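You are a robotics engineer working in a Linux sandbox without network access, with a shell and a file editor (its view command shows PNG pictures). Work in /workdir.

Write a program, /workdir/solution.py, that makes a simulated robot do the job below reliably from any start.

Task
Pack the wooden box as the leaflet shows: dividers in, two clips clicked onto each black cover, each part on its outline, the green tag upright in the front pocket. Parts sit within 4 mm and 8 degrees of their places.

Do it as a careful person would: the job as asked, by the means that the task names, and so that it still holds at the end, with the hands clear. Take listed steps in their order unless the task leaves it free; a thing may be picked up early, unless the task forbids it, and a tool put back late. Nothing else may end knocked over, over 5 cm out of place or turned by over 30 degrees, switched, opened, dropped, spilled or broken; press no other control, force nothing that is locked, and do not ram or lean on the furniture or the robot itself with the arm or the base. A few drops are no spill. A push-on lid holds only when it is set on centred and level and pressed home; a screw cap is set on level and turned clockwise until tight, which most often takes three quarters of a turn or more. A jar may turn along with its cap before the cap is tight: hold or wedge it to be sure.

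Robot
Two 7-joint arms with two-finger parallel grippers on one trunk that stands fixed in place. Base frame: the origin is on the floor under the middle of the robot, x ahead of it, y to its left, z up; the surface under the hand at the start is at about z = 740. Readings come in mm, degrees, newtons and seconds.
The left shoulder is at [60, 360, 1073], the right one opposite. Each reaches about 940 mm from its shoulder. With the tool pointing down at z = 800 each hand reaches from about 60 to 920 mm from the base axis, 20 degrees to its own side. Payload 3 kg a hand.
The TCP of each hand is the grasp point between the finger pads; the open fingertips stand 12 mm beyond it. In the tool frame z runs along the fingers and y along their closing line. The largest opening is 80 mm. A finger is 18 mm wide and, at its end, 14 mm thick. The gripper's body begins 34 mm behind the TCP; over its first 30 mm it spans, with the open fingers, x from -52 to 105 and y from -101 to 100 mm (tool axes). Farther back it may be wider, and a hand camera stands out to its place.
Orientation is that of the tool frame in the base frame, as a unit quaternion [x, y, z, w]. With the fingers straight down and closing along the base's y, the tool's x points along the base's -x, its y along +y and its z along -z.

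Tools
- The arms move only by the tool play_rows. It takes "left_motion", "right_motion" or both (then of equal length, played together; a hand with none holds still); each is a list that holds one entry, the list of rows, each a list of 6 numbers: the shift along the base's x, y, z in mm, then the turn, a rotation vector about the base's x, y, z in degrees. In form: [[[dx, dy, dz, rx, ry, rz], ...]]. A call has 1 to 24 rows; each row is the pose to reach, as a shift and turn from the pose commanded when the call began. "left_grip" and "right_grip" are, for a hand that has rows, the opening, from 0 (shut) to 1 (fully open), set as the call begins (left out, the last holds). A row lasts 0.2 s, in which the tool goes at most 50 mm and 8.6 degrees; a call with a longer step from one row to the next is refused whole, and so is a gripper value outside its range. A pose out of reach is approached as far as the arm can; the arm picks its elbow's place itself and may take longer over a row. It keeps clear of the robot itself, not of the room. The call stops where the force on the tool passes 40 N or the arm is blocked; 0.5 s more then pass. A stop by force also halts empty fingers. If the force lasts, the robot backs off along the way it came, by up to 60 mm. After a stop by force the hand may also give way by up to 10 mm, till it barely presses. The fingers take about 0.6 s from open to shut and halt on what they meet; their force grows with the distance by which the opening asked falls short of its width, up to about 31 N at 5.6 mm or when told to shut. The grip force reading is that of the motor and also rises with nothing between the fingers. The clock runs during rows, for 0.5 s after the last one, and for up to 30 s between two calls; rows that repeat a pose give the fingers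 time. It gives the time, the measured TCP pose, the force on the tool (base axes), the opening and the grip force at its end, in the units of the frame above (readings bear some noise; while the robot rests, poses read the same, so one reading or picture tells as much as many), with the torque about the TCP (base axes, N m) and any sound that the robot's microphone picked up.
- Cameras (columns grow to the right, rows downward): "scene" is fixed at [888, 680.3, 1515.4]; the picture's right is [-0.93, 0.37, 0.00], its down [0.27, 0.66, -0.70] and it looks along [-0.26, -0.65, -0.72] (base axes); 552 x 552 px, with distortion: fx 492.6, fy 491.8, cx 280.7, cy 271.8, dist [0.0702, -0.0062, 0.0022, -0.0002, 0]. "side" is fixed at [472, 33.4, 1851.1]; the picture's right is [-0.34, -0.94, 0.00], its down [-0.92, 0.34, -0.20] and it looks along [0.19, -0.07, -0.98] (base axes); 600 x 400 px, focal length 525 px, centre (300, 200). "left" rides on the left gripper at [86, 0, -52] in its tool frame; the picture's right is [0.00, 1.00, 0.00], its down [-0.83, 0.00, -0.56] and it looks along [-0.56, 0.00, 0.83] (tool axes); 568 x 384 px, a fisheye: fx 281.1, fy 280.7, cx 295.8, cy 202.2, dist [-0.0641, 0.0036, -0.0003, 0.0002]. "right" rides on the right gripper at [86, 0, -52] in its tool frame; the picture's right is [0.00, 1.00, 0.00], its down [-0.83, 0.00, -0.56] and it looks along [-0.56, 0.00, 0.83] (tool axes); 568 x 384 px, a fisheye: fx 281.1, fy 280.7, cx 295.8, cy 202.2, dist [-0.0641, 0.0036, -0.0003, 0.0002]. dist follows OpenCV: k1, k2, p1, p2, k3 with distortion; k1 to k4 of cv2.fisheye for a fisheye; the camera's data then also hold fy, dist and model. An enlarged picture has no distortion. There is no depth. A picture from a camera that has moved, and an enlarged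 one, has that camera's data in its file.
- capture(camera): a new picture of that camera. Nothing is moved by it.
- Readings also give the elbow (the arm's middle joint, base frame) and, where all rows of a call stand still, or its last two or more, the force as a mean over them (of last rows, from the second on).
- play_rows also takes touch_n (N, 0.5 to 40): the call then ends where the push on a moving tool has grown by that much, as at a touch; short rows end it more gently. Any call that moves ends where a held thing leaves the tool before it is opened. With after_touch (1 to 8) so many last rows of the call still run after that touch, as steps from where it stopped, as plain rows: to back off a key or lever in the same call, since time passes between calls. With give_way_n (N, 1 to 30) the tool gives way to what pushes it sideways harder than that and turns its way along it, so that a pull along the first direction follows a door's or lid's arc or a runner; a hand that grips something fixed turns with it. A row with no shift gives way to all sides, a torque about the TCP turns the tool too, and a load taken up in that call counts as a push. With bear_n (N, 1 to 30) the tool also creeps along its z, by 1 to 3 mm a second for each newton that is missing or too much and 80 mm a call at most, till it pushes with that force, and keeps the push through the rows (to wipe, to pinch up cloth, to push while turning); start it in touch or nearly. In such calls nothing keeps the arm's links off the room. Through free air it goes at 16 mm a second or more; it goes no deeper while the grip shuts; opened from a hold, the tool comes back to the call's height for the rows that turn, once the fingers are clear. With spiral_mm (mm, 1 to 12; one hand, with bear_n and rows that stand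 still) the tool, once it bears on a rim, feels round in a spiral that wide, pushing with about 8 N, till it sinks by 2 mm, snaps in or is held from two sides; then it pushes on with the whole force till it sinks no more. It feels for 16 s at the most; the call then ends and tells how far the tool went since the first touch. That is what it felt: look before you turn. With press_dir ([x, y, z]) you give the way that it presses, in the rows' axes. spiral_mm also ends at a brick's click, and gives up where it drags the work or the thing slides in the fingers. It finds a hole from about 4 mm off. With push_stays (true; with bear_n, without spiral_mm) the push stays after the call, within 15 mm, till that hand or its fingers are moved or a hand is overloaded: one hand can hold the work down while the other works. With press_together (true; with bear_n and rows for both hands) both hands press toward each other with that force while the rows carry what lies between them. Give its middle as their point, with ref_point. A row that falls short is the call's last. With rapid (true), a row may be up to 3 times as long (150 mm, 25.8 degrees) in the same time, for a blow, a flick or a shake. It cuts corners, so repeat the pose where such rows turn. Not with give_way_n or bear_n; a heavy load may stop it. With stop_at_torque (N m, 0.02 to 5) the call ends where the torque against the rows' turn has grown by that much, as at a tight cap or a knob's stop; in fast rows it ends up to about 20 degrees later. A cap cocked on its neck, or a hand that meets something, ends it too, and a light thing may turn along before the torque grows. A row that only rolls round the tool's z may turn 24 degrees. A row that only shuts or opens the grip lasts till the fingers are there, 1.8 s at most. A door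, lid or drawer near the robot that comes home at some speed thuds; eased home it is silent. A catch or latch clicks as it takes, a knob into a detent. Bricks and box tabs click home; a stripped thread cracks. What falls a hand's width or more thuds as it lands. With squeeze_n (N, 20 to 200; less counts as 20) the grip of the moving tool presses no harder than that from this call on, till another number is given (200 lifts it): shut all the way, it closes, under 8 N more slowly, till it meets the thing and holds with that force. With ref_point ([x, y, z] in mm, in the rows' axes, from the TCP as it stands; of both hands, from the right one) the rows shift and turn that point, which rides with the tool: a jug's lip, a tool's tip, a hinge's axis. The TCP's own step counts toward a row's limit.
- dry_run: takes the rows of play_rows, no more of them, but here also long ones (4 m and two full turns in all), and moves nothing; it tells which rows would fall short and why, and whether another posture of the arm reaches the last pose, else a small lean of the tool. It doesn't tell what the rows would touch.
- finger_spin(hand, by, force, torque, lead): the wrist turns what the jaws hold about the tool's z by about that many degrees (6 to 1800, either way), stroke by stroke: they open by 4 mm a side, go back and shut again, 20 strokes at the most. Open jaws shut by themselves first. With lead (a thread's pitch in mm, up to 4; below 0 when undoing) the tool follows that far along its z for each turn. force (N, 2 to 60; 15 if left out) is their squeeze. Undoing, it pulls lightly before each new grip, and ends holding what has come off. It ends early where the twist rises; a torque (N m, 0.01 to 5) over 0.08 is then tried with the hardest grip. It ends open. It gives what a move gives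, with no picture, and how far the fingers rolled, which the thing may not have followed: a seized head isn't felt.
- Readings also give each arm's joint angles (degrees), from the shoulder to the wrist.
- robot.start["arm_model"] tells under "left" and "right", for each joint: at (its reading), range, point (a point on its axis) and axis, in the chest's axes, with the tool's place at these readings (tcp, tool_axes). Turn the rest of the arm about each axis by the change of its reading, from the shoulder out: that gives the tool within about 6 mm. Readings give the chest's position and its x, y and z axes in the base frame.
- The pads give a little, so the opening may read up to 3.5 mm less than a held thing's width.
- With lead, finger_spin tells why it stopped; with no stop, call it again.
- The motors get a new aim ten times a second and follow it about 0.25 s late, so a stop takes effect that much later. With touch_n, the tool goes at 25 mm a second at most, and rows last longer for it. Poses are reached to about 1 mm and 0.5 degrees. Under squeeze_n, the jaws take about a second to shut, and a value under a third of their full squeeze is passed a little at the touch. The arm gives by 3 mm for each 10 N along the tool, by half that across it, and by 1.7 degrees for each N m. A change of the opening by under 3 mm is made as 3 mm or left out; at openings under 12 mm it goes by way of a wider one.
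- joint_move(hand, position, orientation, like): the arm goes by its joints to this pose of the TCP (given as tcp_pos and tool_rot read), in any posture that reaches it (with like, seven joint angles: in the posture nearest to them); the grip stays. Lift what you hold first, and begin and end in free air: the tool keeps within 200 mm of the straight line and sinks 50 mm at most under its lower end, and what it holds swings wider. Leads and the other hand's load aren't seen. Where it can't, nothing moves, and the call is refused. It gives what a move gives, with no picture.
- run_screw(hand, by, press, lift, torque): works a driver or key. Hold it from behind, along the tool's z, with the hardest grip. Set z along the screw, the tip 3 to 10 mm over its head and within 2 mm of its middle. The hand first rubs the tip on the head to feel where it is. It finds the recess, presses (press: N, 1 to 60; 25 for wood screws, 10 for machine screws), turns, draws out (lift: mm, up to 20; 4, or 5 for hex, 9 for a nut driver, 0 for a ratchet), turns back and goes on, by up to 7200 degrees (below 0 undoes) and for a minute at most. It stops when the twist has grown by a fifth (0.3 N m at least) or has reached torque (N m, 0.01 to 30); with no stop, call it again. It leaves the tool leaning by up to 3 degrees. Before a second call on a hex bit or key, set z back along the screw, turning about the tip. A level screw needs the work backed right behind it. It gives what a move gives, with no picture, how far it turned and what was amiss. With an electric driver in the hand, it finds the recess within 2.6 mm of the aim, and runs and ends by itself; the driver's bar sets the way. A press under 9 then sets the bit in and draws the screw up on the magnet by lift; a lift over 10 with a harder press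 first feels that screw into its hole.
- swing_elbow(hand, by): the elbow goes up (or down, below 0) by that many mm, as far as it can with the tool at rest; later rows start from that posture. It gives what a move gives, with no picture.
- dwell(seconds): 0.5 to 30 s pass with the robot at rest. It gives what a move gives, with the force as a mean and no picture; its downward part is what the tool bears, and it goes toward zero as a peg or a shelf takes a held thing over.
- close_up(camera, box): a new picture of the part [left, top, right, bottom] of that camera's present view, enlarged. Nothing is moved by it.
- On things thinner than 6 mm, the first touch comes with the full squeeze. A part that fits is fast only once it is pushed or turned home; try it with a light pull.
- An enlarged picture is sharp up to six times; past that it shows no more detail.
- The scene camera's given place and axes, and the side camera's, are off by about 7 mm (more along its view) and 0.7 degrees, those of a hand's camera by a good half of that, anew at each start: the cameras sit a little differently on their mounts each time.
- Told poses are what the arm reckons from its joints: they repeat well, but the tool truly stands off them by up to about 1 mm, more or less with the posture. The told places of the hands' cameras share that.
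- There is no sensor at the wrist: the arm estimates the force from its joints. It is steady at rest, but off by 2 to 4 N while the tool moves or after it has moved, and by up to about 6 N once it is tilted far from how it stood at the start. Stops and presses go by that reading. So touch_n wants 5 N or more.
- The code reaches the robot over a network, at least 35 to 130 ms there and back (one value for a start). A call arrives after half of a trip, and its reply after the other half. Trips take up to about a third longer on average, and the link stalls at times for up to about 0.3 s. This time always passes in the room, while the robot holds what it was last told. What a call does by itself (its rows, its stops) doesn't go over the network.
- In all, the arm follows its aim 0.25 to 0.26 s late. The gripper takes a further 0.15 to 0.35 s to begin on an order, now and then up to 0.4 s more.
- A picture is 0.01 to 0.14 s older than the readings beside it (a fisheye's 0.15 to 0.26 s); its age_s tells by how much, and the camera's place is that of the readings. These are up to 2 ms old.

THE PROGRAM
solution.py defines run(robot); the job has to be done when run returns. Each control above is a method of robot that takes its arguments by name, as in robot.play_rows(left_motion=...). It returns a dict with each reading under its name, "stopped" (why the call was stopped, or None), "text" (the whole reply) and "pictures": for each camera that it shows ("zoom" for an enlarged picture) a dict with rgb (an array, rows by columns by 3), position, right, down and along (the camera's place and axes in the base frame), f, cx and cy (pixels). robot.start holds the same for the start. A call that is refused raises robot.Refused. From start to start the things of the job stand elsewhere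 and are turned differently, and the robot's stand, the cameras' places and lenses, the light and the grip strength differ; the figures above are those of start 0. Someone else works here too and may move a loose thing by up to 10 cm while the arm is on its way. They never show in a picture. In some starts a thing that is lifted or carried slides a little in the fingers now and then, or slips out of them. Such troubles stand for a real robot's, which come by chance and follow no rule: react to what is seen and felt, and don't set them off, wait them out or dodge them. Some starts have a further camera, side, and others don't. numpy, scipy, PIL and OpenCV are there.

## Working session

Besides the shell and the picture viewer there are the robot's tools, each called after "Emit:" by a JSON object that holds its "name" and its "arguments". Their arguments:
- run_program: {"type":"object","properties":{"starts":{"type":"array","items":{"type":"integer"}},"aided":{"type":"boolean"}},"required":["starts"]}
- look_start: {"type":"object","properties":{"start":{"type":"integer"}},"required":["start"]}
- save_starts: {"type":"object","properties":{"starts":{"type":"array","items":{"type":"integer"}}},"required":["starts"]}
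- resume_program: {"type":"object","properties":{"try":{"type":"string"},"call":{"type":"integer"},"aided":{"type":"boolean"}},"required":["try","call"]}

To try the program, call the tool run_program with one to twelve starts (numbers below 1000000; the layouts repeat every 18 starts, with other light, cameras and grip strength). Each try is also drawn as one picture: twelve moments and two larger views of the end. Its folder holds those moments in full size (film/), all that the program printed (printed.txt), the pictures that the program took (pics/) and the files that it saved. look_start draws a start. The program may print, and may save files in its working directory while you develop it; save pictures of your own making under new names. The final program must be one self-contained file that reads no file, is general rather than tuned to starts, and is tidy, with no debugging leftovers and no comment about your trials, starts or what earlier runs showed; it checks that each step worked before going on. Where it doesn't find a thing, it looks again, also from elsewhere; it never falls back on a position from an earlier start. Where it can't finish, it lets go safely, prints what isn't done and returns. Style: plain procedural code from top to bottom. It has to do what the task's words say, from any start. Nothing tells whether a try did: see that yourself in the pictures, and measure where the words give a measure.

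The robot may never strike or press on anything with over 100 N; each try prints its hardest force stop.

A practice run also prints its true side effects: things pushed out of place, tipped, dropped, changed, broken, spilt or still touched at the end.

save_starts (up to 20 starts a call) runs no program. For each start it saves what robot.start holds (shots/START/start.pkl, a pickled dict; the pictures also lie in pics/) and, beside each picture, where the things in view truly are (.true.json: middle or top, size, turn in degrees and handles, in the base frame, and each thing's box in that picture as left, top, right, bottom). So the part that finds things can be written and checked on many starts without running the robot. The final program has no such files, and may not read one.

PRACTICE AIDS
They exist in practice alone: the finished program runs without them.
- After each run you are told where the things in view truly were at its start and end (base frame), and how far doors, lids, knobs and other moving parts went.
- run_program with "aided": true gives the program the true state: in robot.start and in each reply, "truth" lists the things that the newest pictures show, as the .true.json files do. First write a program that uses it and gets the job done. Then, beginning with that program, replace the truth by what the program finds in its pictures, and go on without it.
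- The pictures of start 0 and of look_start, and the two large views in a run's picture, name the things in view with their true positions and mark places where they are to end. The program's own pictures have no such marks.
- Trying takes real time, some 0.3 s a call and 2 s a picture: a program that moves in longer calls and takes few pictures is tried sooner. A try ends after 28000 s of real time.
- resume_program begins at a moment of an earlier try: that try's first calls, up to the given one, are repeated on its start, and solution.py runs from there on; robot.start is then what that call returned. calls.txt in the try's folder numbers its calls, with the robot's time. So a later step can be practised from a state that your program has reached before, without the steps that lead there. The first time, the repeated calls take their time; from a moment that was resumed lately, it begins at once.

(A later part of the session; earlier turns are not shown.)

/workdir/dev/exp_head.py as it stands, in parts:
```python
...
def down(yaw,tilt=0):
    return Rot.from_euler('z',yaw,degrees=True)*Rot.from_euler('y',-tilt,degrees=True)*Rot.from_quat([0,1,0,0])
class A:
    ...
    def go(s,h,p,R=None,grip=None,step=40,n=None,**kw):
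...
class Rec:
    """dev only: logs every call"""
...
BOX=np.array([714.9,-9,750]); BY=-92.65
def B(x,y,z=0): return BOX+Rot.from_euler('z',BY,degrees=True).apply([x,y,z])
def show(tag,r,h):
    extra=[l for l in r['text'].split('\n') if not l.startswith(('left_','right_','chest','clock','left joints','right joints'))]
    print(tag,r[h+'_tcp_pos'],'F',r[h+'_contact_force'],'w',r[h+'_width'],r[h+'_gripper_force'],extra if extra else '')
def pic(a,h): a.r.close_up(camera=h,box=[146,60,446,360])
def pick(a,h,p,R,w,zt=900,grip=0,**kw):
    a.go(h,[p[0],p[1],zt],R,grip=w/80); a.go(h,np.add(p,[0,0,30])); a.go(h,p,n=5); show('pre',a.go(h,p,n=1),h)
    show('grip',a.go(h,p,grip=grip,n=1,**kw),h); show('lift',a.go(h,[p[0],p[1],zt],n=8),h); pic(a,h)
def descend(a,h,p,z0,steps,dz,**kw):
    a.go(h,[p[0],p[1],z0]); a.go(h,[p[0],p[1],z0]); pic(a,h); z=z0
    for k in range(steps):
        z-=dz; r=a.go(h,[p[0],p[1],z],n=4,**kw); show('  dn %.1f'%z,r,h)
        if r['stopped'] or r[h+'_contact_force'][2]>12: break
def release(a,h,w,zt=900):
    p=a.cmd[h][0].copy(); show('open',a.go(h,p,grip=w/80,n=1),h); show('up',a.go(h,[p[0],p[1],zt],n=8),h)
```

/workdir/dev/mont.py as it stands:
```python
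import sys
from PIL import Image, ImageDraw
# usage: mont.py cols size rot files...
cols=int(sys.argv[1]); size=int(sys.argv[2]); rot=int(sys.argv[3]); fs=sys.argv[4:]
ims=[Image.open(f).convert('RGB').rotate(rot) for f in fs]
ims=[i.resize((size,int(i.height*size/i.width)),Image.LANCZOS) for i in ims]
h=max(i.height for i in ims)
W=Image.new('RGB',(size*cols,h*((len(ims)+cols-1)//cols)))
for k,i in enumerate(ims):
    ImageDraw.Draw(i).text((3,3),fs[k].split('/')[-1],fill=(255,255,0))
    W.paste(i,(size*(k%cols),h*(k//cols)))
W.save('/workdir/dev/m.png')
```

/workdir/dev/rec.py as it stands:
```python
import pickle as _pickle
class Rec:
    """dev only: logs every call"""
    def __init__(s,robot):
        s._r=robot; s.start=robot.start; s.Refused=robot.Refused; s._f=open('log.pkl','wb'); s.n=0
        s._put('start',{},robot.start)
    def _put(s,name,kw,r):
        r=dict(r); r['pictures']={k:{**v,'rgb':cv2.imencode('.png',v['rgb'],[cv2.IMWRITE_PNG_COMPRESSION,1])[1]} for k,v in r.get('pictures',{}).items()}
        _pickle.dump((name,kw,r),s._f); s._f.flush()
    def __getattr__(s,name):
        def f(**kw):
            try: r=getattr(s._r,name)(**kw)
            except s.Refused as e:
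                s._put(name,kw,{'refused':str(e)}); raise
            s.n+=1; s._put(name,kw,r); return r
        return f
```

View /workdir/dev/m.png

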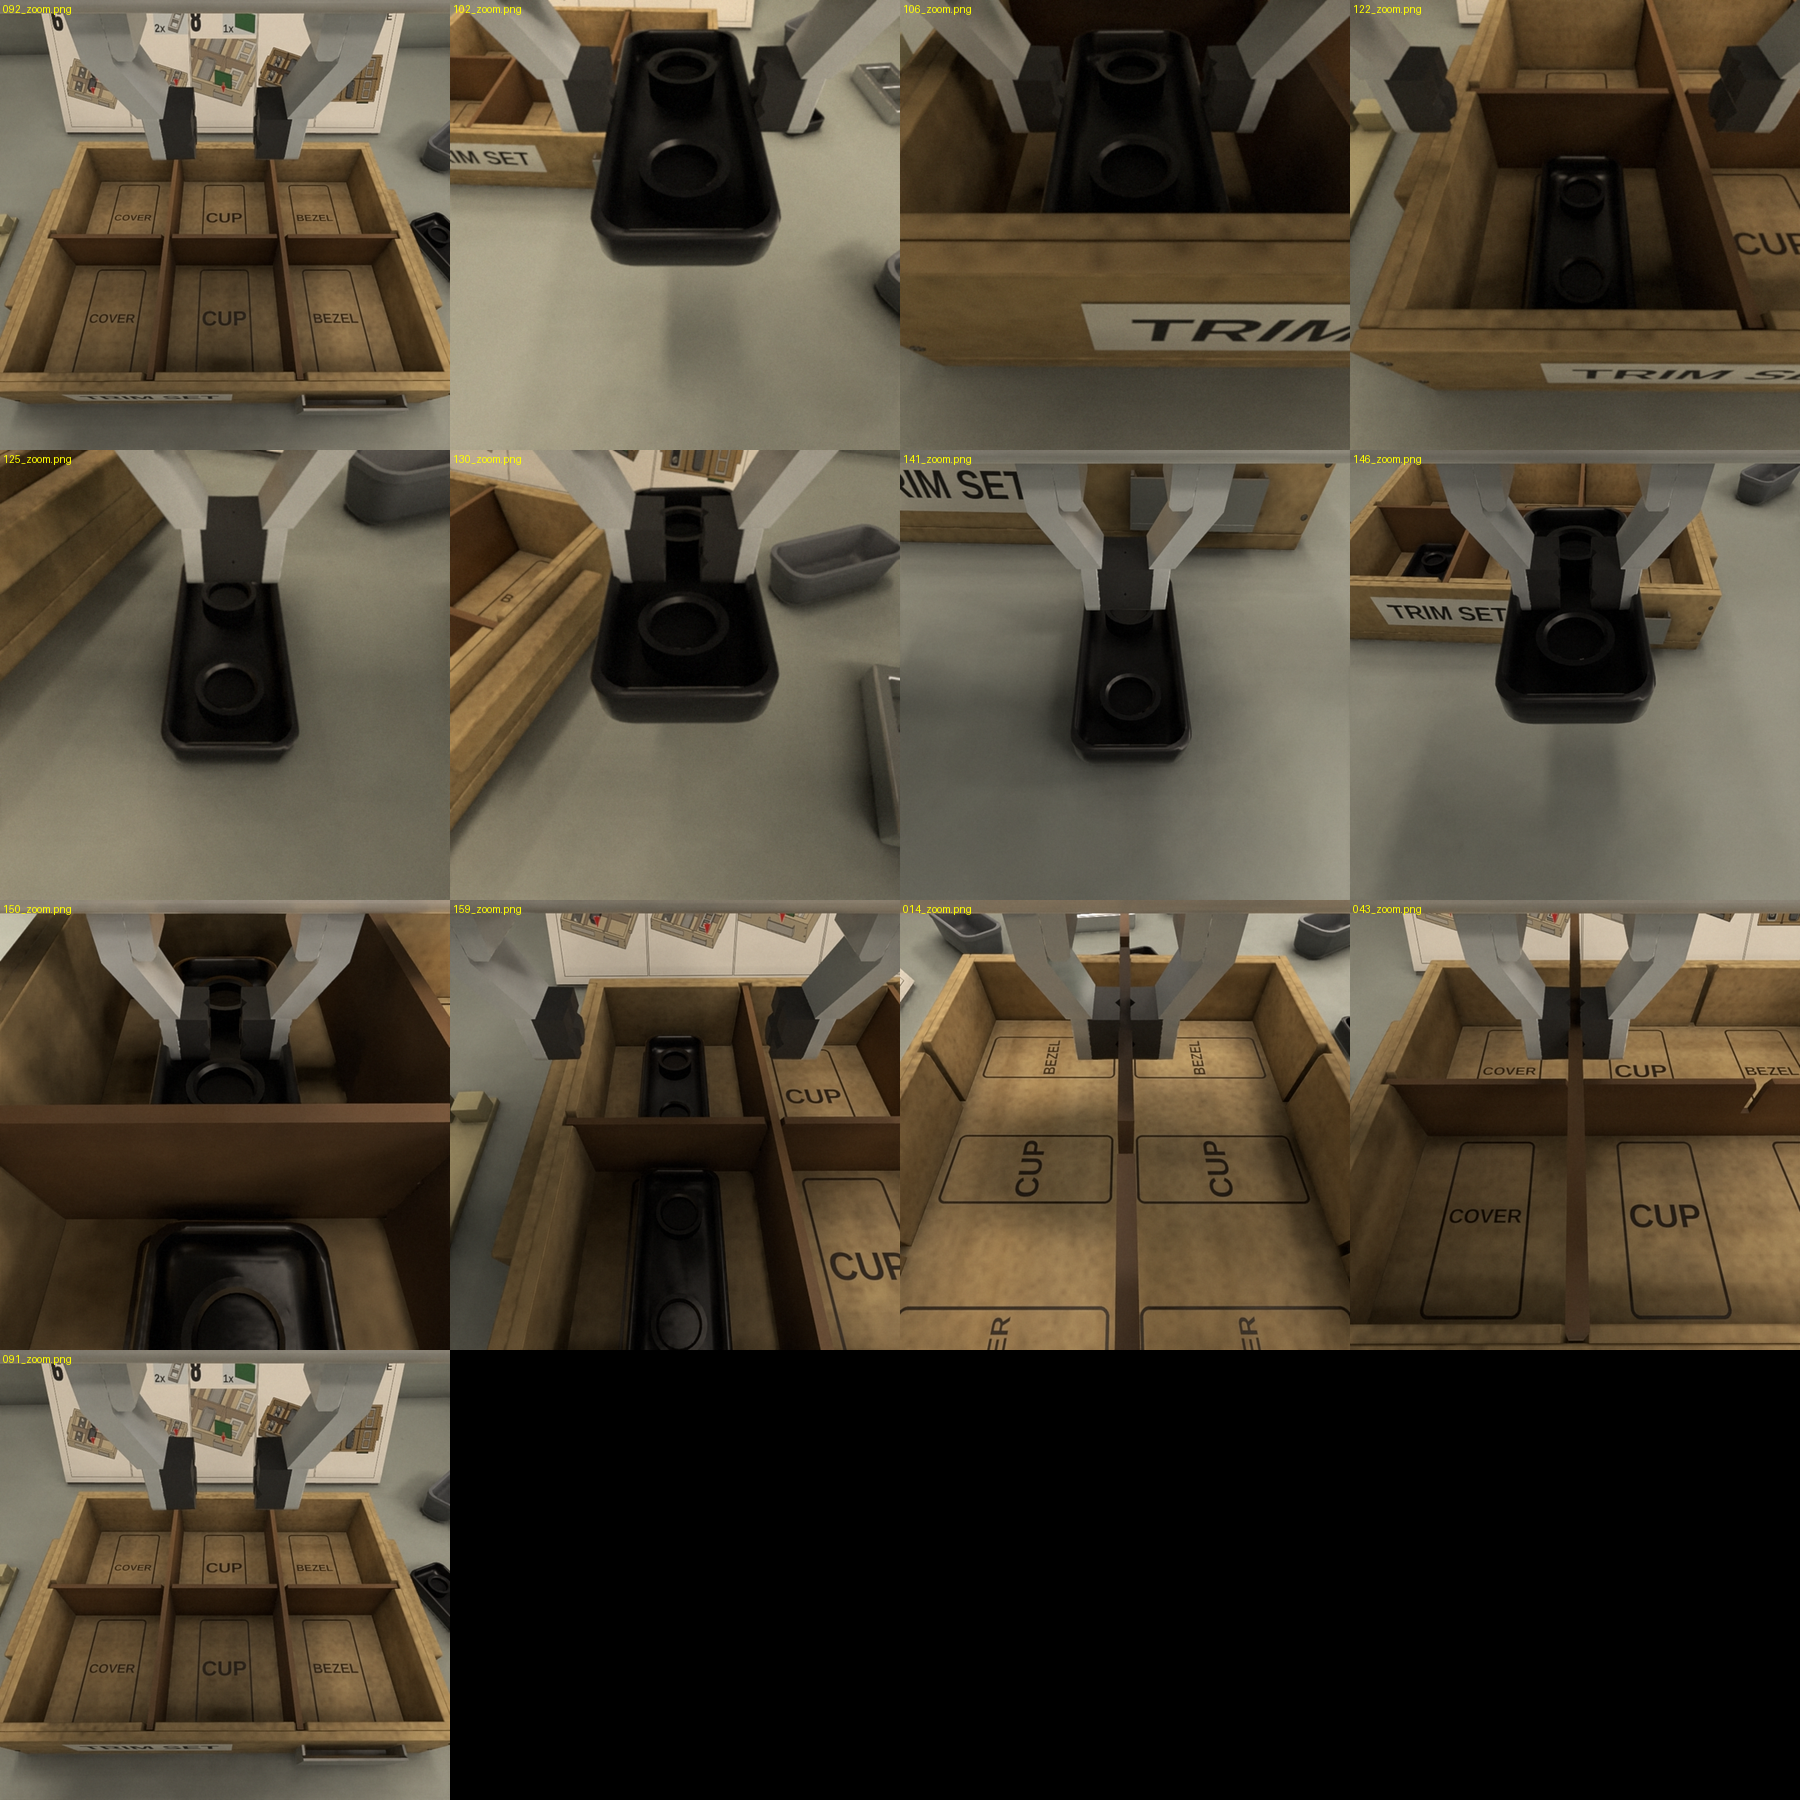

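```bash
cd /workdir
cat dev/exp_head.py > solution.py; cat >> solution.py <<'E'
BOX[:2]=[714.5,-7.2]
def run(robot):
    robot=Rec(robot); a=A(robot); h='left'
    u=Rot.from_euler('z',BY,degrees=True).apply([0,1,0]); v=Rot.from_euler('z',BY,degrees=True).apply([1,0,0])
    for k,(c,s) in enumerate((([473,286],np.array([663,88,0])-24*u),([645,444],np.array([663,88,0])+24*u+1.5*v),([665,386],np.array([774,85,0])-24*u+2.5*u),([727,401],np.array([774,85,0])+24*u+3*v))):
        pick(a,h,[*c,761],down(0),30)
        a.go(h,[s[0],s[1],880],down(BY+90)); a.go(h,[s[0],s[1],788]); a.go(h,[s[0],s[1],788]); pic(a,h)
        if k<3:
            z=788
            for i in range(10):
                z-=2; r=a.go(h,[s[0],s[1],z],n=3); show('  dn %.1f'%z,r,h)
                if r['stopped'] or r[h+'_contact_force'][2]>22 or 'click' in r['text']: break
        else:
            r=a.go(h,[s[0],s[1],785],n=3)
            r=a.go(h,[s[0],s[1],785],n=10,bear_n=22,spiral_mm=5); show('spiral',r,h)
            a.cmd[h]=(np.array(r[h+'_tcp_pos']),a.cmd[h][1])
        release(a,h,20)
    a.go(h,B(-96,60,110),grip=1); pic(a,h)
E
```

```text
(no output)
```

Emit:
{"name": "resume_program", "arguments": {"try": "009_start0", "call": 132}}

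```text
start 0: the program ran to its end; ended at 318 s after 85 calls; force stops 1, the hardest at 40 N; side effects: none; picture: runs/010_start0/film.png
truly, at the start (base frame, mm): wooden set box middle [710.0, -9.0, 769.0], turned -93.0 degrees; long divider middle [695.0, 230.0, 769.0], turned 0.0 degrees; short divider middle [695.0, 320.0, 769.0], turned 0.0 degrees; short divider middle [695.0, 275.0, 769.0], turned 0.0 degrees; black trim cover middle [482.0, -122.0, 747.0], turned -90.0 degrees; grey pull cup middle [470.0, -296.0, 755.0], turned -59.0 degrees; silver switch bezel middle [611.0, -426.0, 748.0], turned -13.0 degrees; black trim cover middle [715.0, -237.0, 747.0], turned -71.0 degrees; grey pull cup middle [871.0, -305.0, 755.0], turned 40.0 degrees; silver switch bezel middle [737.0, -361.0, 748.0], turned 96.0 degrees; green lot tag middle [785.0, 405.0, 778.0], turned -90.0 degrees; white cover clip middle [473.0, 286.0, 752.0], turned -77.0 degrees; white cover clip middle [645.0, 444.0, 752.0], turned -63.0 degrees; white cover clip middle [665.0, 386.0, 752.0], turned -92.0 degrees; white cover clip middle [727.0, 401.0, 752.0], turned 171.0 degrees
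truly, at the end (base frame, mm): wooden set box middle [710.0, -7.0, 769.0], turned -93.0 degrees; long divider middle [714.0, -8.0, 773.0], turned -93.0 degrees; short divider middle [713.0, -55.0, 773.0], turned -3.0 degrees; short divider middle [717.0, 40.0, 773.0], turned -3.0 degrees; black trim cover middle [667.0, 76.0, 757.0], turned -96.0 degrees; grey pull cup middle [470.0, -296.0, 755.0], turned -59.0 degrees; silver switch bezel middle [611.0, -426.0, 748.0], turned -13.0 degrees; black trim cover middle [770.0, 91.0, 757.0], turned -92.0 degrees; grey pull cup middle [871.0, -305.0, 755.0], turned 40.0 degrees; silver switch bezel middle [737.0, -361.0, 748.0], turned 96.0 degrees; green lot tag middle [785.0, 405.0, 778.0], turned -90.0 degrees; white cover clip middle [643.0, 78.0, 771.0], turned -82.0 degrees; white cover clip middle [645.0, 447.0, 752.0], turned -64.0 degrees; white cover clip middle [737.0, 93.0, 769.0], turned -98.0 degrees; white cover clip middle [794.0, 99.0, 770.0], turned 178.0 degrees; leaflet middle [1015.0, -23.0, 873.0], turned -93.0 degrees
the hardest at 40 N']
  dn 770.0 [687.7, 84.7, 775.6] F [-1.6, 1.4, 10.7] w 0.0 0.2 ['stops so far: 1, the hardest at 40 N']
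  dn 768.0 [688.0, 84.6, 775.6] F [-2.9, 2.1, 14.4] w 0.0 0.6 ['stops so far: 1, the hardest at 40 N']
open [688.0, 84.7, 776.9] F [-1.0, 1.0, 3.8] w 20.0 0.7 ['stops so far: 1, the hardest at 40 N']
up [686.1, 85.0, 898.5] F [0.4, -0.2, -0.4] w 20.0 0.0 ['stops so far: 1, the hardest at 40 N']
pre [664.6, 385.4, 760.1] F [0.2, -0.3, 0.8] w 29.9 0.0 ['stops so far: 1, the hardest at 40 N']
grip [664.6, 385.4, 760.2] F [0.1, -0.2, 0.9] w 11.0 30.9 ['stops so far: 1, the hardest at 40 N']
lift [664.7, 385.5, 899.2] F [-0.4, 0.2, 0.3] w 11.0 30.9 ['stops so far: 1, the hardest at 40 N']
  dn 786.0 [752.5, 85.9, 784.7] F [0.5, 1.2, 0.8] w 11.0 31.8 ['stops so far: 1, the hardest at 40 N']
  dn 784.0 [752.4, 86.0, 783.7] F [0.4, 1.1, 0.9] w 11.0 30.8 ['stops so far: 1, the hardest at 40 N']
  dn 782.0 [752.8, 85.8, 783.5] F [-0.5, 1.5, 4.4] w 11.0 31.2 ['stops so far: 1, the hardest at 40 N']
  dn 780.0 [753.1, 85.7, 783.4] F [-0.3, 1.3, 7.3] w 11.0 30.8 ['stops so far: 1, the hardest at 40 N']
  dn 778.0 [753.3, 85.6, 783.3] F [-1.8, 1.8, 10.5] w 11.0 30.9 ['stops so far: 1, the hardest at 40 N']
  dn 776.0 [753.9, 85.3, 783.5] F [-2.9, 2.4, 14.1] w 11.0 31.2 ['stops so far: 1, the hardest at 40 N']
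  dn 774.0 [754.3, 85.1, 783.4] F [-2.5, 2.3, 16.8] w 11.0 30.9 ['stops so far: 1, the hardest at 40 N']
  dn 772.0 [755.0, 84.8, 783.4] F [-4.0, 2.9, 20.2] w 11.0 31.2 ['stops so far: 1, the hardest at 40 N']
  dn 770.0 [755.5, 84.5, 783.3] F [-3.6, 2.8, 23.0] w 11.0 30.9 ['stops so far: 1, the hardest at 40 N']
open [755.5, 84.4, 783.6] F [0.4, 1.0, -0.1] w 20.0 0.2 ['stops so far: 1, the hardest at 40 N']
up [752.3, 86.0, 899.1] F [0.4, 0.9, 0.2] w 20.0 0.1 ['stops so far: 1, the hardest at 40 N']
pre [726.9, 400.5, 760.4] F [0.0, -0.1, 1.0] w 29.9 0.0 ['stops so far: 1, the hardest at 40 N']
grip [726.9, 400.5, 760.4] F [0.2, -0.1, 0.8] w 11.0 31.4 ['stops so far: 1, the hardest at 40 N']
lift [726.3, 400.3, 899.3] F [-0.5, 0.4, -0.2] w 11.0 30.6 ['stops so far: 1, the hardest at 40 N']
spiral [793.8, 83.5, 783.6] F [-2.9, -1.7, 10.9] w 11.0 30.8 ['the left tool went since the first touch: [-4.9, 3.2, -0.1]', 'stops so far: 1, the hardest at 40 N']
open [793.8, 83.5, 783.8] F [-0.5, -0.8, 1.4] w 20.0 0.0 ['stops so far: 1, the hardest at 40 N']
up [792.7, 85.3, 893.8] F [0.0, 0.0, -0.3] w 20.0 0.0 ['stops so far: 1, the hardest at 40 N']
```

```bash
cd /workdir; head -32 runs/010_start0/printed.txt | cut -c1-260; python3 dev/mont.py 4 450 180 $(ls runs/010_start0/pics/*zoom.png | tail -9)
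```

```text
pre [473.9, 285.9, 760.0] F [0.5, -1.1, 1.7] w 29.7 0.0 
grip [473.8, 286.0, 761.0] F [0.1, -0.6, 3.7] w 11.0 30.8 
lift [473.4, 286.1, 899.6] F [1.0, 0.0, 0.1] w 11.0 31.1 
  dn 786.0 [639.5, 89.3, 785.2] F [0.2, 0.1, 0.9] w 11.0 30.7 
  dn 784.0 [639.2, 89.5, 783.1] F [0.1, 0.2, 0.9] w 11.0 30.9 
  dn 782.0 [639.6, 89.6, 781.0] F [-0.5, -0.1, 1.3] w 11.0 30.7 
  dn 780.0 [639.8, 89.4, 780.8] F [-1.2, 0.3, 5.0] w 11.0 31.2 
  dn 778.0 [640.1, 89.2, 780.6] F [-1.1, 0.3, 8.1] w 11.0 31.0 
  dn 776.0 [640.4, 88.6, 780.4] F [-2.4, 0.8, 11.9] w 11.0 31.2 
  dn 774.0 [640.7, 88.4, 780.2] F [-3.1, 1.3, 14.3] w 11.0 30.8 
  dn 772.0 [641.1, 88.3, 779.5] F [-3.8, 1.5, 16.7] w 11.0 31.5 ['heard: snap']
  dn 770.0 [641.5, 88.1, 779.4] F [-3.2, 1.6, 19.8] w 10.8 30.7 
  dn 768.0 [642.1, 87.8, 779.3] F [-4.7, 2.3, 23.8] w 10.8 31.3 
open [642.2, 87.9, 779.6] F [-0.9, -0.5, 0.2] w 19.8 0.1 
up [639.3, 89.8, 898.9] F [0.2, 0.8, -0.2] w 19.8 0.0 
pre [648.6, 445.5, 775.6] F [-6.3, 0.6, 30.2] w 29.7 0.1 
STOP stopped in row 1 (left hand): the force on the tool passed its limit at 40 N (the readings are from after the stop); the commanded pose is now the measured one
grip [650.3, 444.4, 776.3] F [-0.5, 1.2, 4.0] w 0.0 0.3 ['stops so far: 1, the hardest at 40 N', 'stopped in row 1 (left hand): the force on the tool passed its limit at 40 N (the readings are from after the stop); the commanded pose is now the measured one']
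lift [644.0, 443.1, 899.0] F [0.4, 0.2, 0.2] w 0.0 0.1 ['stops so far: 1, the hardest at 40 N']
  dn 786.0 [686.7, 85.1, 785.2] F [-0.5, 0.5, 0.1] w 0.0 0.1 ['stops so far: 1, the hardest at 40 N']
  dn 784.0 [686.7, 85.1, 783.0] F [-0.3, 0.7, 0.3] w 0.0 0.1 ['stops so far: 1, the hardest at 40 N']
  dn 782.0 [686.6, 85.2, 781.7] F [-0.3, 0.4, 0.4] w 0.0 0.1 ['stops so far: 1, the hardest at 40 N']
  dn 780.0 [686.7, 84.8, 779.2] F [-0.1, 0.4, 0.0] w 0.0 0.1 ['stops so far: 1, the hardest at 40 N']
  dn 778.0 [686.9, 84.8, 777.4] F [-0.1, 0.7, 0.4] w 0.0 0.1 ['stops so far: 1, the hardest at 40 N']
  dn 776.0 [686.9, 85.0, 775.7] F [0.4, 0.5, 1.0] w 0.0 0.0 ['stops so far: 1, the hardest at 40 N']
  dn 774.0 [687.1, 84.9, 775.6] F [-0.8, 1.0, 3.9] w 0.0 0.1 ['stops so far: 1, the hardest at 40 N']
  dn 772.0 [687.3, 84.8, 775.6] F [-0.1, 0.8, 7.2] w 0.0 0.5 ['stops so far: 1, the hardest at 40 N']
  dn 770.0 [687.7, 84.7, 775.6] F [-1.6, 1.4, 10.7] w 0.0 0.2 ['stops so far: 1, the hardest at 40 N']
  dn 768.0 [688.0, 84.6, 775.6] F [-2.9, 2.1, 14.4] w 0.0 0.6 ['stops so far: 1, the hardest at 40 N']
open [688.0, 84.7, 776.9] F [-1.0, 1.0, 3.8] w 20.0 0.7 ['stops so far: 1, the hardest at 40 N']
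up [686.1, 85.0, 898.5] F [0.4, -0.2, -0.4] w 20.0 0.0 ['stops so far: 1, the hardest at 40 N']
pre [664.6, 385.4, 760.1] F [0.2, -0.3, 0.8] w 29.9 0.0 ['stops so far: 1, the hardest at 40 N']
```

View /workdir/dev/m.png

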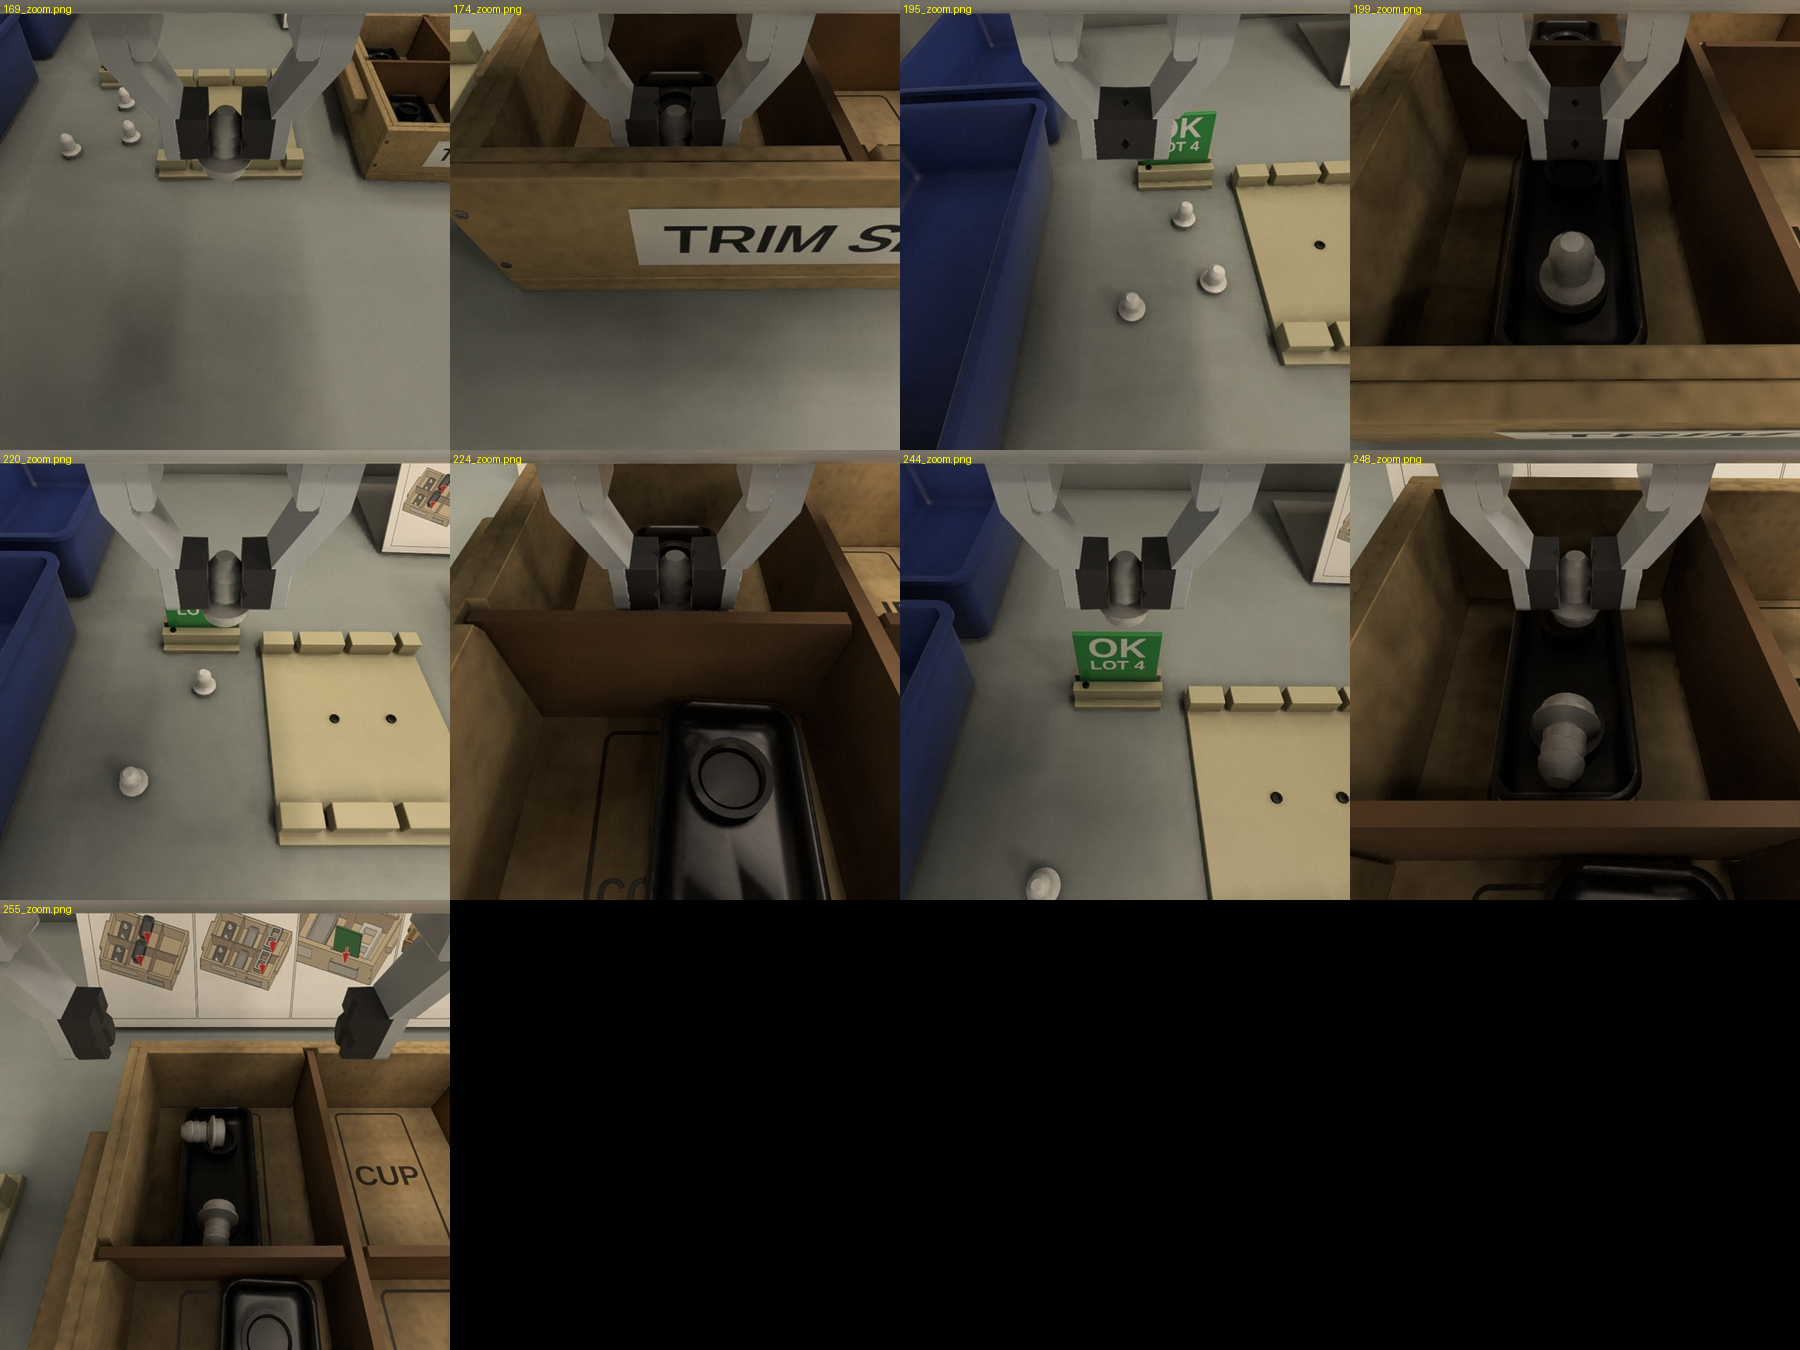

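```bash
cd /workdir
cat dev/exp_head.py > solution.py; cat >> solution.py <<'E'
BOX[:2]=[714.5,-7.2]
def run(robot):
    robot=Rec(robot); a=A(robot); h='left'
    pick(a,h,[785,405,808],down(0,0),76)
    a.go(h,B(85,-122.5,150),down(BY+90)); descend(a,h,B(85,-122.5),842,9,3.5); release(a,h,72)
    a.go(h,B(85,-180,150)); pic(a,h)
    a.go(h,[450,400,1000],down(0)); h='right'
    pick(a,h,[470,-296,772],down(31),60)
    a.go(h,B(0,-55,130),down(BY+90)); descend(a,h,B(0,-55),790,5,2); release(a,h,46)
    pick(a,h,[611,-426,760],down(-13),30)
    a.go(h,B(96,-55,150),down(BY)); descend(a,h,B(96,-55),778,5,2); release(a,h,16)
    R=down(130+180-360+180,0)
    print(robot.dry_run(right_motion=[[[0,0,0,0,0,0]]])['text'])
    pick(a,h,[737,-361,760],down(96),30)
    a.go(h,B(96,55,150),down(BY+180)); descend(a,h,B(96,55),778,5,2); release(a,h,16)
    pick(a,h,[871,-305,772],down(-50,15),60)
    a.go(h,[600,-350,860],down(0,15)); descend(a,h,[600,-350],778,4,2); release(a,h,60)
E
```

```text
(no output)
```

Emit:
{"name": "resume_program", "arguments": {"try": "009_start0", "call": 132}}

```text
start 0: the program crashed; ended at 277 s after 61 calls; force stops 3, the hardest at 40 N; side effects: wb box is still touched; picture: runs/011_start0/film.png
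truly, at the start (base frame, mm): wooden set box middle [710.0, -9.0, 769.0], turned -93.0 degrees; long divider middle [695.0, 230.0, 769.0], turned 0.0 degrees; short divider middle [695.0, 320.0, 769.0], turned 0.0 degrees; short divider middle [695.0, 275.0, 769.0], turned 0.0 degrees; black trim cover middle [482.0, -122.0, 747.0], turned -90.0 degrees; grey pull cup middle [470.0, -296.0, 755.0], turned -59.0 degrees; silver switch bezel middle [611.0, -426.0, 748.0], turned -13.0 degrees; black trim cover middle [715.0, -237.0, 747.0], turned -71.0 degrees; grey pull cup middle [871.0, -305.0, 755.0], turned 40.0 degrees; silver switch bezel middle [737.0, -361.0, 748.0], turned 96.0 degrees; green lot tag middle [785.0, 405.0, 778.0], turned -90.0 degrees; white cover clip middle [473.0, 286.0, 752.0], turned -77.0 degrees; white cover clip middle [645.0, 444.0, 752.0], turned -63.0 degrees; white cover clip middle [665.0, 386.0, 752.0], turned -92.0 degrees; white cover clip middle [727.0, 401.0, 752.0], turned 171.0 degrees
truly, at the end (base frame, mm): wooden set box middle [712.0, -11.0, 769.0], turned -92.0 degrees; long divider middle [716.0, -11.0, 773.0], turned -92.0 degrees; short divider middle [714.0, -59.0, 773.0], turned -2.0 degrees; short divider middle [719.0, 37.0, 773.0], turned -2.0 degrees; black trim cover middle [664.0, 85.0, 757.0], turned -94.0 degrees; grey pull cup middle [661.0, -8.0, 765.0], turned -93.0 degrees; silver switch bezel middle [611.0, -426.0, 748.0], turned -13.0 degrees; black trim cover middle [775.0, 82.0, 757.0], turned -92.0 degrees; grey pull cup middle [871.0, -305.0, 755.0], turned 40.0 degrees; silver switch bezel middle [737.0, -361.0, 748.0], turned 96.0 degrees; green lot tag middle [591.0, -90.0, 792.0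], turned -92.0 degrees; white cover clip middle [473.0, 286.0, 752.0], turned -77.0 degrees; white cover clip middle [645.0, 444.0, 752.0], turned -63.0 degrees; white cover clip middle [665.0, 386.0, 752.0], turned -92.0 degrees; white cover clip middle [727.0, 401.0, 752.0], turned 171.0 degrees; leaflet middle [1015.0, -23.0, 873.0], turned -93.0 degrees
0 [658.7, -5.6, 788.2] F [0.2, -2.3, -0.6] w 40.7 30.6 
  dn 786.0 [658.6, -5.7, 785.8] F [-0.7, -1.3, -0.2] w 40.7 30.8 
  dn 784.0 [658.7, -5.7, 783.3] F [0.7, -1.9, 0.2] w 40.7 30.7 
  dn 782.0 [658.7, -5.6, 781.9] F [1.0, -1.9, 0.7] w 40.7 30.7 
  dn 780.0 [658.9, -5.8, 781.1] F [0.7, -2.4, 4.0] w 40.7 30.7 
open [658.8, -5.9, 781.1] F [1.6, -2.1, 0.0] w 45.5 0.2 
up [659.1, -6.0, 899.6] F [0.3, -0.8, -0.9] w 45.5 0.1 
pre [613.3, -428.0, 772.4] F [-6.4, -0.8, 26.1] w 29.7 0.1 
grip [613.2, -427.7, 772.5] F [-4.1, -0.4, 25.0] w 0.0 24.3 
lift [609.9, -426.7, 899.8] F [0.0, -2.9, -1.6] w 0.0 24.2 
STOP stopped in row 4 (right hand): the force on the tool passed its limit at 40 N (the readings are from after the stop); the commanded pose is now the measured one
  dn 776.0 [655.2, -100.8, 786.6] F [-5.0, -6.7, 21.5] w 0.0 0.1 ['stops so far: 1, the hardest at 40 N']
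open [655.3, -100.5, 786.4] F [-0.7, -1.1, 0.9] w 16.1 0.1 ['stops so far: 1, the hardest at 40 N']
up [655.2, -100.8, 899.2] F [-0.3, -2.0, -0.3] w 16.1 0.1 ['stops so far: 1, the hardest at 40 N']
every row is in reach
STOP stopped in row 3 (right hand): the force on the tool passed its limit at 40 N (the readings are from after the stop); the commanded pose is now the measured one
STOP stopped in row 2 (right hand): the force on the tool passed its limit at 40 N (the readings are from after the stop); the commanded pose is now the measured one
Traceback (most recent call last):
  File "solution.py", line 76, in run
    pick(a,h,[737,-361,760],down(96),30)
    ~~~~^^^^^^^^^^^^^^^^^^^^^^^^^^^^^^^^
  File "solution.py", line 54, in pick
    a.go(h,[p[0],p[1],zt],R,grip=w/80); a.go(h,np.add(p,[0,0,30])); a.go(h,p,n=5); show('pre',a.go(h,p,n=1),h)
                                                                                              ~~~~^^^^^^^^^
  File "solution.py", line 16, in go
    r=s.r.play_rows(**a,**kw); s.last=r
  File "solution.py", line 42, in f
    try: r=getattr(s._r,name)(**kw)
           ~~~~~~~~~~~~~~~~~~^^^^^^
Refused: row 1 steps farther than a row can; nothing moved
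```

```bash
cd /workdir; head -20 runs/011_start0/printed.txt | cut -c1-200; python3 dev/mont.py 4 450 180 $(ls runs/011_start0/pics/*zoom.png | tail -7) runs/011_start0/film/11*
```

```text
pre [785.0, 404.8, 806.9] F [0.5, -1.7, 1.5] w 75.9 0.1 
grip [785.0, 404.8, 807.1] F [0.7, -1.9, 1.8] w 59.4 30.6 
lift [785.2, 405.3, 899.2] F [0.6, 0.4, 0.2] w 59.4 31.0 
  dn 838.5 [588.6, -86.5, 837.5] F [0.8, -0.3, 1.4] w 59.4 31.2 
  dn 835.0 [588.8, -86.2, 833.9] F [0.6, 0.1, 1.1] w 59.4 30.8 
  dn 831.5 [588.8, -86.2, 830.2] F [0.0, 0.5, 0.9] w 59.4 31.4 
  dn 828.0 [588.9, -86.3, 826.6] F [0.4, 0.1, 1.1] w 59.4 30.7 
  dn 824.5 [589.1, -86.5, 823.5] F [0.1, -0.3, 1.2] w 59.4 31.1 
  dn 821.0 [589.1, -86.5, 820.9] F [-0.1, -0.7, 3.3] w 59.4 30.3 
  dn 817.5 [589.4, -86.7, 820.8] F [-1.5, 0.7, 9.5] w 59.4 30.8 
  dn 814.0 [589.4, -86.9, 820.8] F [-1.9, 1.7, 16.0] w 59.4 31.0 
open [589.2, -86.9, 820.9] F [-0.1, -0.9, 1.2] w 72.4 0.0 
up [588.4, -86.6, 898.9] F [0.8, 0.2, -0.2] w 72.4 0.0 
pre [469.4, -297.1, 771.6] F [-1.4, -1.7, -0.1] w 60.1 0.2 
grip [469.4, -297.1, 771.6] F [-1.4, -1.8, -0.1] w 40.7 30.5 
lift [469.4, -297.7, 899.7] F [-0.1, -1.9, -1.5] w 40.7 30.9 
  dn 788.0 [658.7, -5.6, 788.2] F [0.2, -2.3, -0.6] w 40.7 30.6 
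  dn 786.0 [658.6, -5.7, 785.8] F [-0.7, -1.3, -0.2] w 40.7 30.8 
  dn 784.0 [658.7, -5.7, 783.3] F [0.7, -1.9, 0.2] w 40.7 30.7 
  dn 782.0 [658.7, -5.6, 781.9] F [1.0, -1.9, 0.7] w 40.7 30.7 
```

View /workdir/dev/m.png

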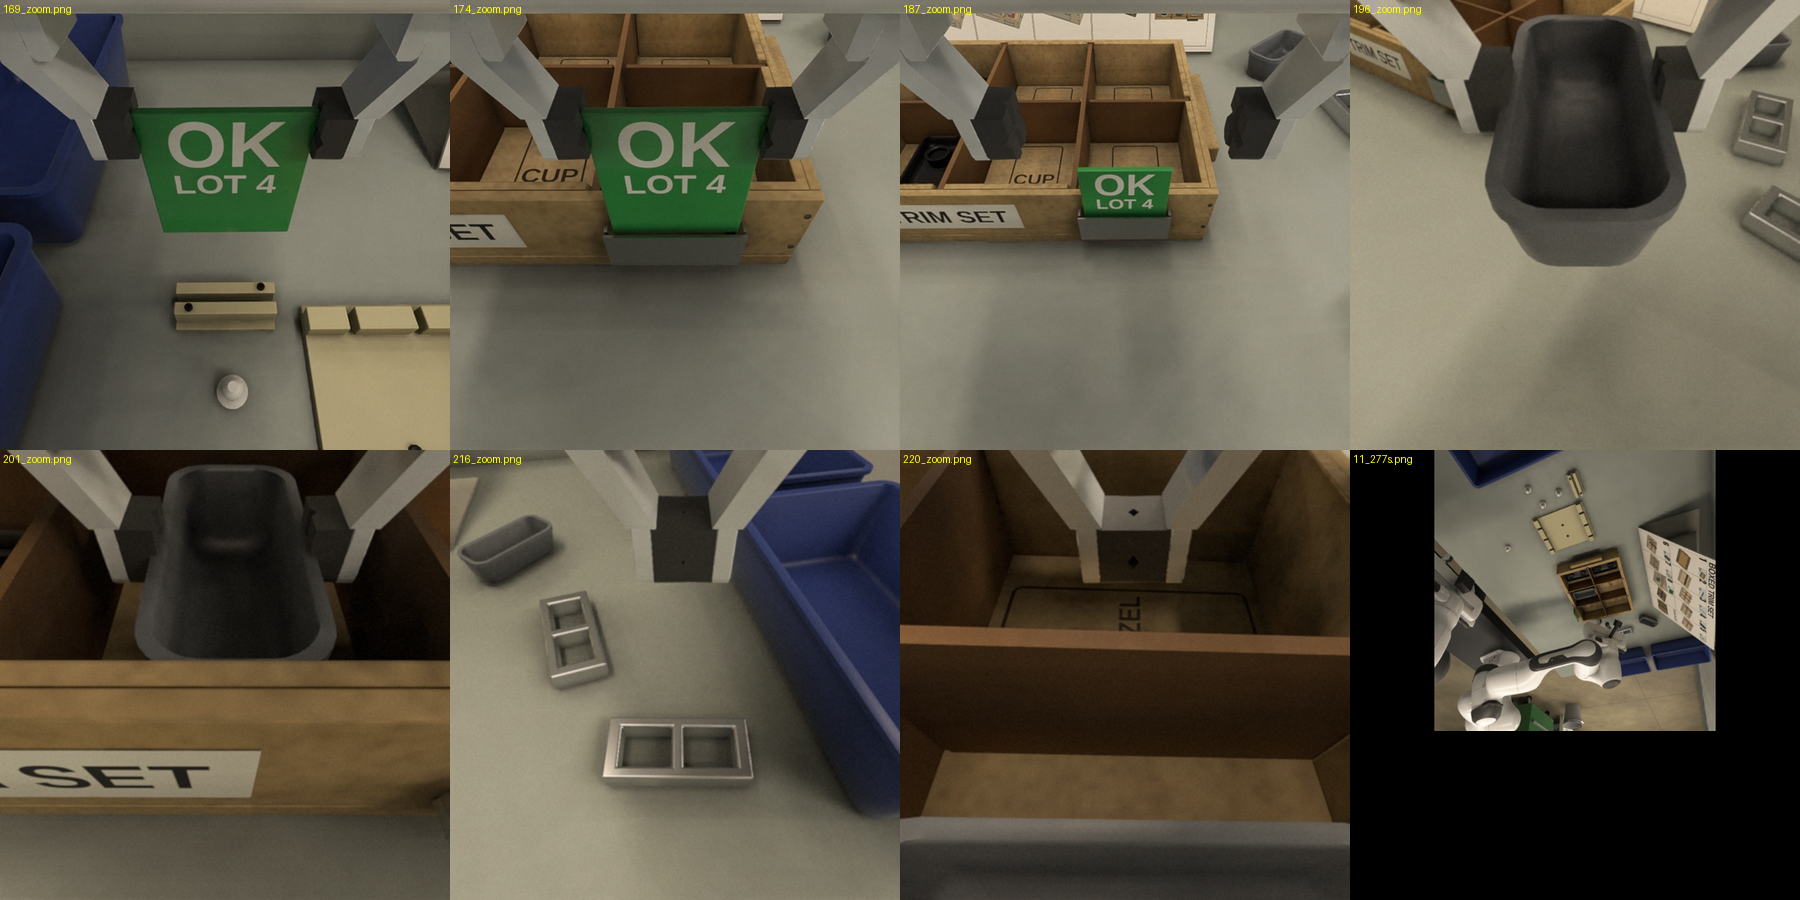

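```bash
cd /workdir
mkdir -p src; cat > src/10_arm.py <<'E'
# ------------------------------------------------------------------ moving the arms

def turn(yaw, pitch=0.0):
    """Tool axes for fingers pointing down, headed `yaw`, leaning `pitch` toward that heading."""
    return (Rotation.from_euler("ZY", [yaw, -pitch], degrees=True) * Rotation.from_quat([0, 1, 0, 0])).as_matrix()


def wrap(angle, period=360.0):
    return (angle + period / 2) % period - period / 2


def bearing(hand, p):
    """Direction of p as seen from the hand's shoulder."""
    d = np.asarray(p)[:2] - S["shoulder"][hand][:2]
    return np.degrees(np.arctan2(d[1], d[0]))


def tcp(hand):
    return np.array(S["read"][hand + "_tcp_pos"], float)


def tool_axes(hand):
    return Rotation.from_quat(S["read"][hand + "_tool_rot"]).as_matrix()


def width(hand):
    return S["read"][hand + "_width"]


def push(hand):
    return S["read"][hand + "_contact_force"][2]


def adopt_pose(hand):
    """Take the measured pose as the commanded one."""
    axes = tool_axes(hand)
    yaw = np.degrees(np.arctan2(-axes[0, 1], axes[1, 1]))
    near = bearing(hand, tcp(hand)) + SIDE[hand] * S["read"][hand + "_joint angles"][6]
    yaw = near + wrap(yaw - near)
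    ahead = axes[0, 2] * np.cos(np.radians(yaw)) + axes[1, 2] * np.sin(np.radians(yaw))
    S["aim"][hand] = dict(p=tcp(hand), axes=axes, yaw=yaw, pitch=np.degrees(np.arctan2(ahead, -axes[2, 2])))


def wrist_yaw(hand, p, yaw):
    """The whole turn of `yaw` that the last joint allows at p, or None."""
    middle = bearing(hand, p) - SIDE[hand] * 50
    offset = wrap(yaw - middle)
    return middle + offset if abs(offset) <= 145 else None


def reach_left(hand, p, yaw, pitch=0.0):
    """How many mm the arm could still stretch at this pose."""
    along = turn(yaw, pitch)[:, 2]
    d = S["shoulder"][hand] - (np.asarray(p) - 207 * along)
    height = d @ along
    return ARM_LENGTH - np.hypot(np.linalg.norm(d - height * along) - 88, height)


def play(hand, poses, **options):
    """Play (p, yaw, pitch) poses as rows; False if the arm was stopped or fell short."""
    aim = S["aim"][hand]
    rows = [[*(p - aim["p"]), *Rotation.from_matrix(turn(yaw, pitch) @ aim["axes"].T).as_rotvec(degrees=True)]
            for p, yaw, pitch in poses]
    reply = S["robot"].play_rows(**{hand + "_motion": [np.round(rows, 3).tolist()]}, **options)
    S["read"] = reply
    S["heard"] += reply.get("heard", "")
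    if reply["stopped"] or "out of reach" in reply["text"]:
        adopt_pose(hand)
        return False
    p, yaw, pitch = poses[-1]
    S["aim"][hand] = dict(p=np.array(p, float), axes=turn(yaw, pitch), yaw=yaw, pitch=pitch)
    return True


def move(hand, p, yaw=None, pitch=None, step=40.0, rest=0, **options):
    """Go straight to a pose, `step` mm a row at the most, then hold still for `rest` rows."""
    aim = S["aim"][hand]
    a = np.r_[aim["p"], aim["yaw"], aim["pitch"]]
    b = np.r_[p, aim["yaw"] if yaw is None else yaw, aim["pitch"] if pitch is None else pitch]
    count = int(max(1, np.ceil(np.linalg.norm((b - a)[:3]) / step), np.ceil(np.linalg.norm((b - a)[3:]) / 7.5)))
    shares = np.arange(1, count + 1) / count
    if count >= 4:
        shares = np.r_[0.4 / count, 0.4 / count + shares[:-1] * (count - 0.8) / (count - 1), 1.0]
    poses = [(q[:3], q[3], q[4]) for q in a + np.outer(np.r_[shares, np.ones(rest)], b - a)]
    return all(play(hand, poses[i:i + 22], **options) for i in range(0, len(poses), 22))
E
cat > src/00_head.py <<'E'
import cv2
import numpy as np
from scipy import ndimage
from scipy.optimize import least_squares
from scipy.spatial.transform import Rotation

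SIDE = {"left": 1, "right": -1}
OTHER = {"left": "right", "right": "left"}
ARM_LENGTH = 719.0
S = {}

E
cat src/00_head.py src/10_arm.py dev/rec.py > solution.py; cat >> solution.py <<'E'
def run(robot):
    robot=Rec(robot)
    S.update(robot=robot,read=robot.start,aim={},heard='',shoulder={h:np.array(robot.start['arm_model'][h]['point'][0])+robot.start['chest position'] for h in SIDE})
    for h in SIDE: adopt_pose(h)
    t=[t for t in robot.start['truth'] if t['name']=='wooden set box'][0]
    C=np.array(t['centre'],float)
    for h in SIDE: move(h,[380,SIDE[h]*560,1040],0,0)
    for h,ys in(('left',(430,130)),('right',(-470,-170))):
        for p,pitch in(([560,ys[0],1040],-20),([740,ys[0],1000],0),([740,ys[1],1000],0),([560,ys[1],1040],-20)):
            if not move(h,p,0,pitch,rest=1): print('short',h,p)
            robot.capture(camera=h)
        az=bearing(h,C)
        for dy,z in((0,950),(-50,900),(50,920)):
            yaw=az+dy; d=np.array([np.cos(np.radians(yaw)),np.sin(np.radians(yaw)),0]); p=C-d*10; p[2]=z
            back=np.array([np.cos(np.radians(az)),np.sin(np.radians(az)),0])
            while reach_left(h,p,yaw,-8)<12: p=p-5*back
            if not move(h,p,yaw,-8,rest=2): print('short',h,p,S['read']['text'])
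            robot.close_up(camera=h,box=[136,20,456,340])
        for b in([150,240,250,340],[340,240,440,340]): robot.close_up(camera=h,box=b)
        move(h,[380,SIDE[h]*560,1040],0,0)
E
```

```text
(no output)
```

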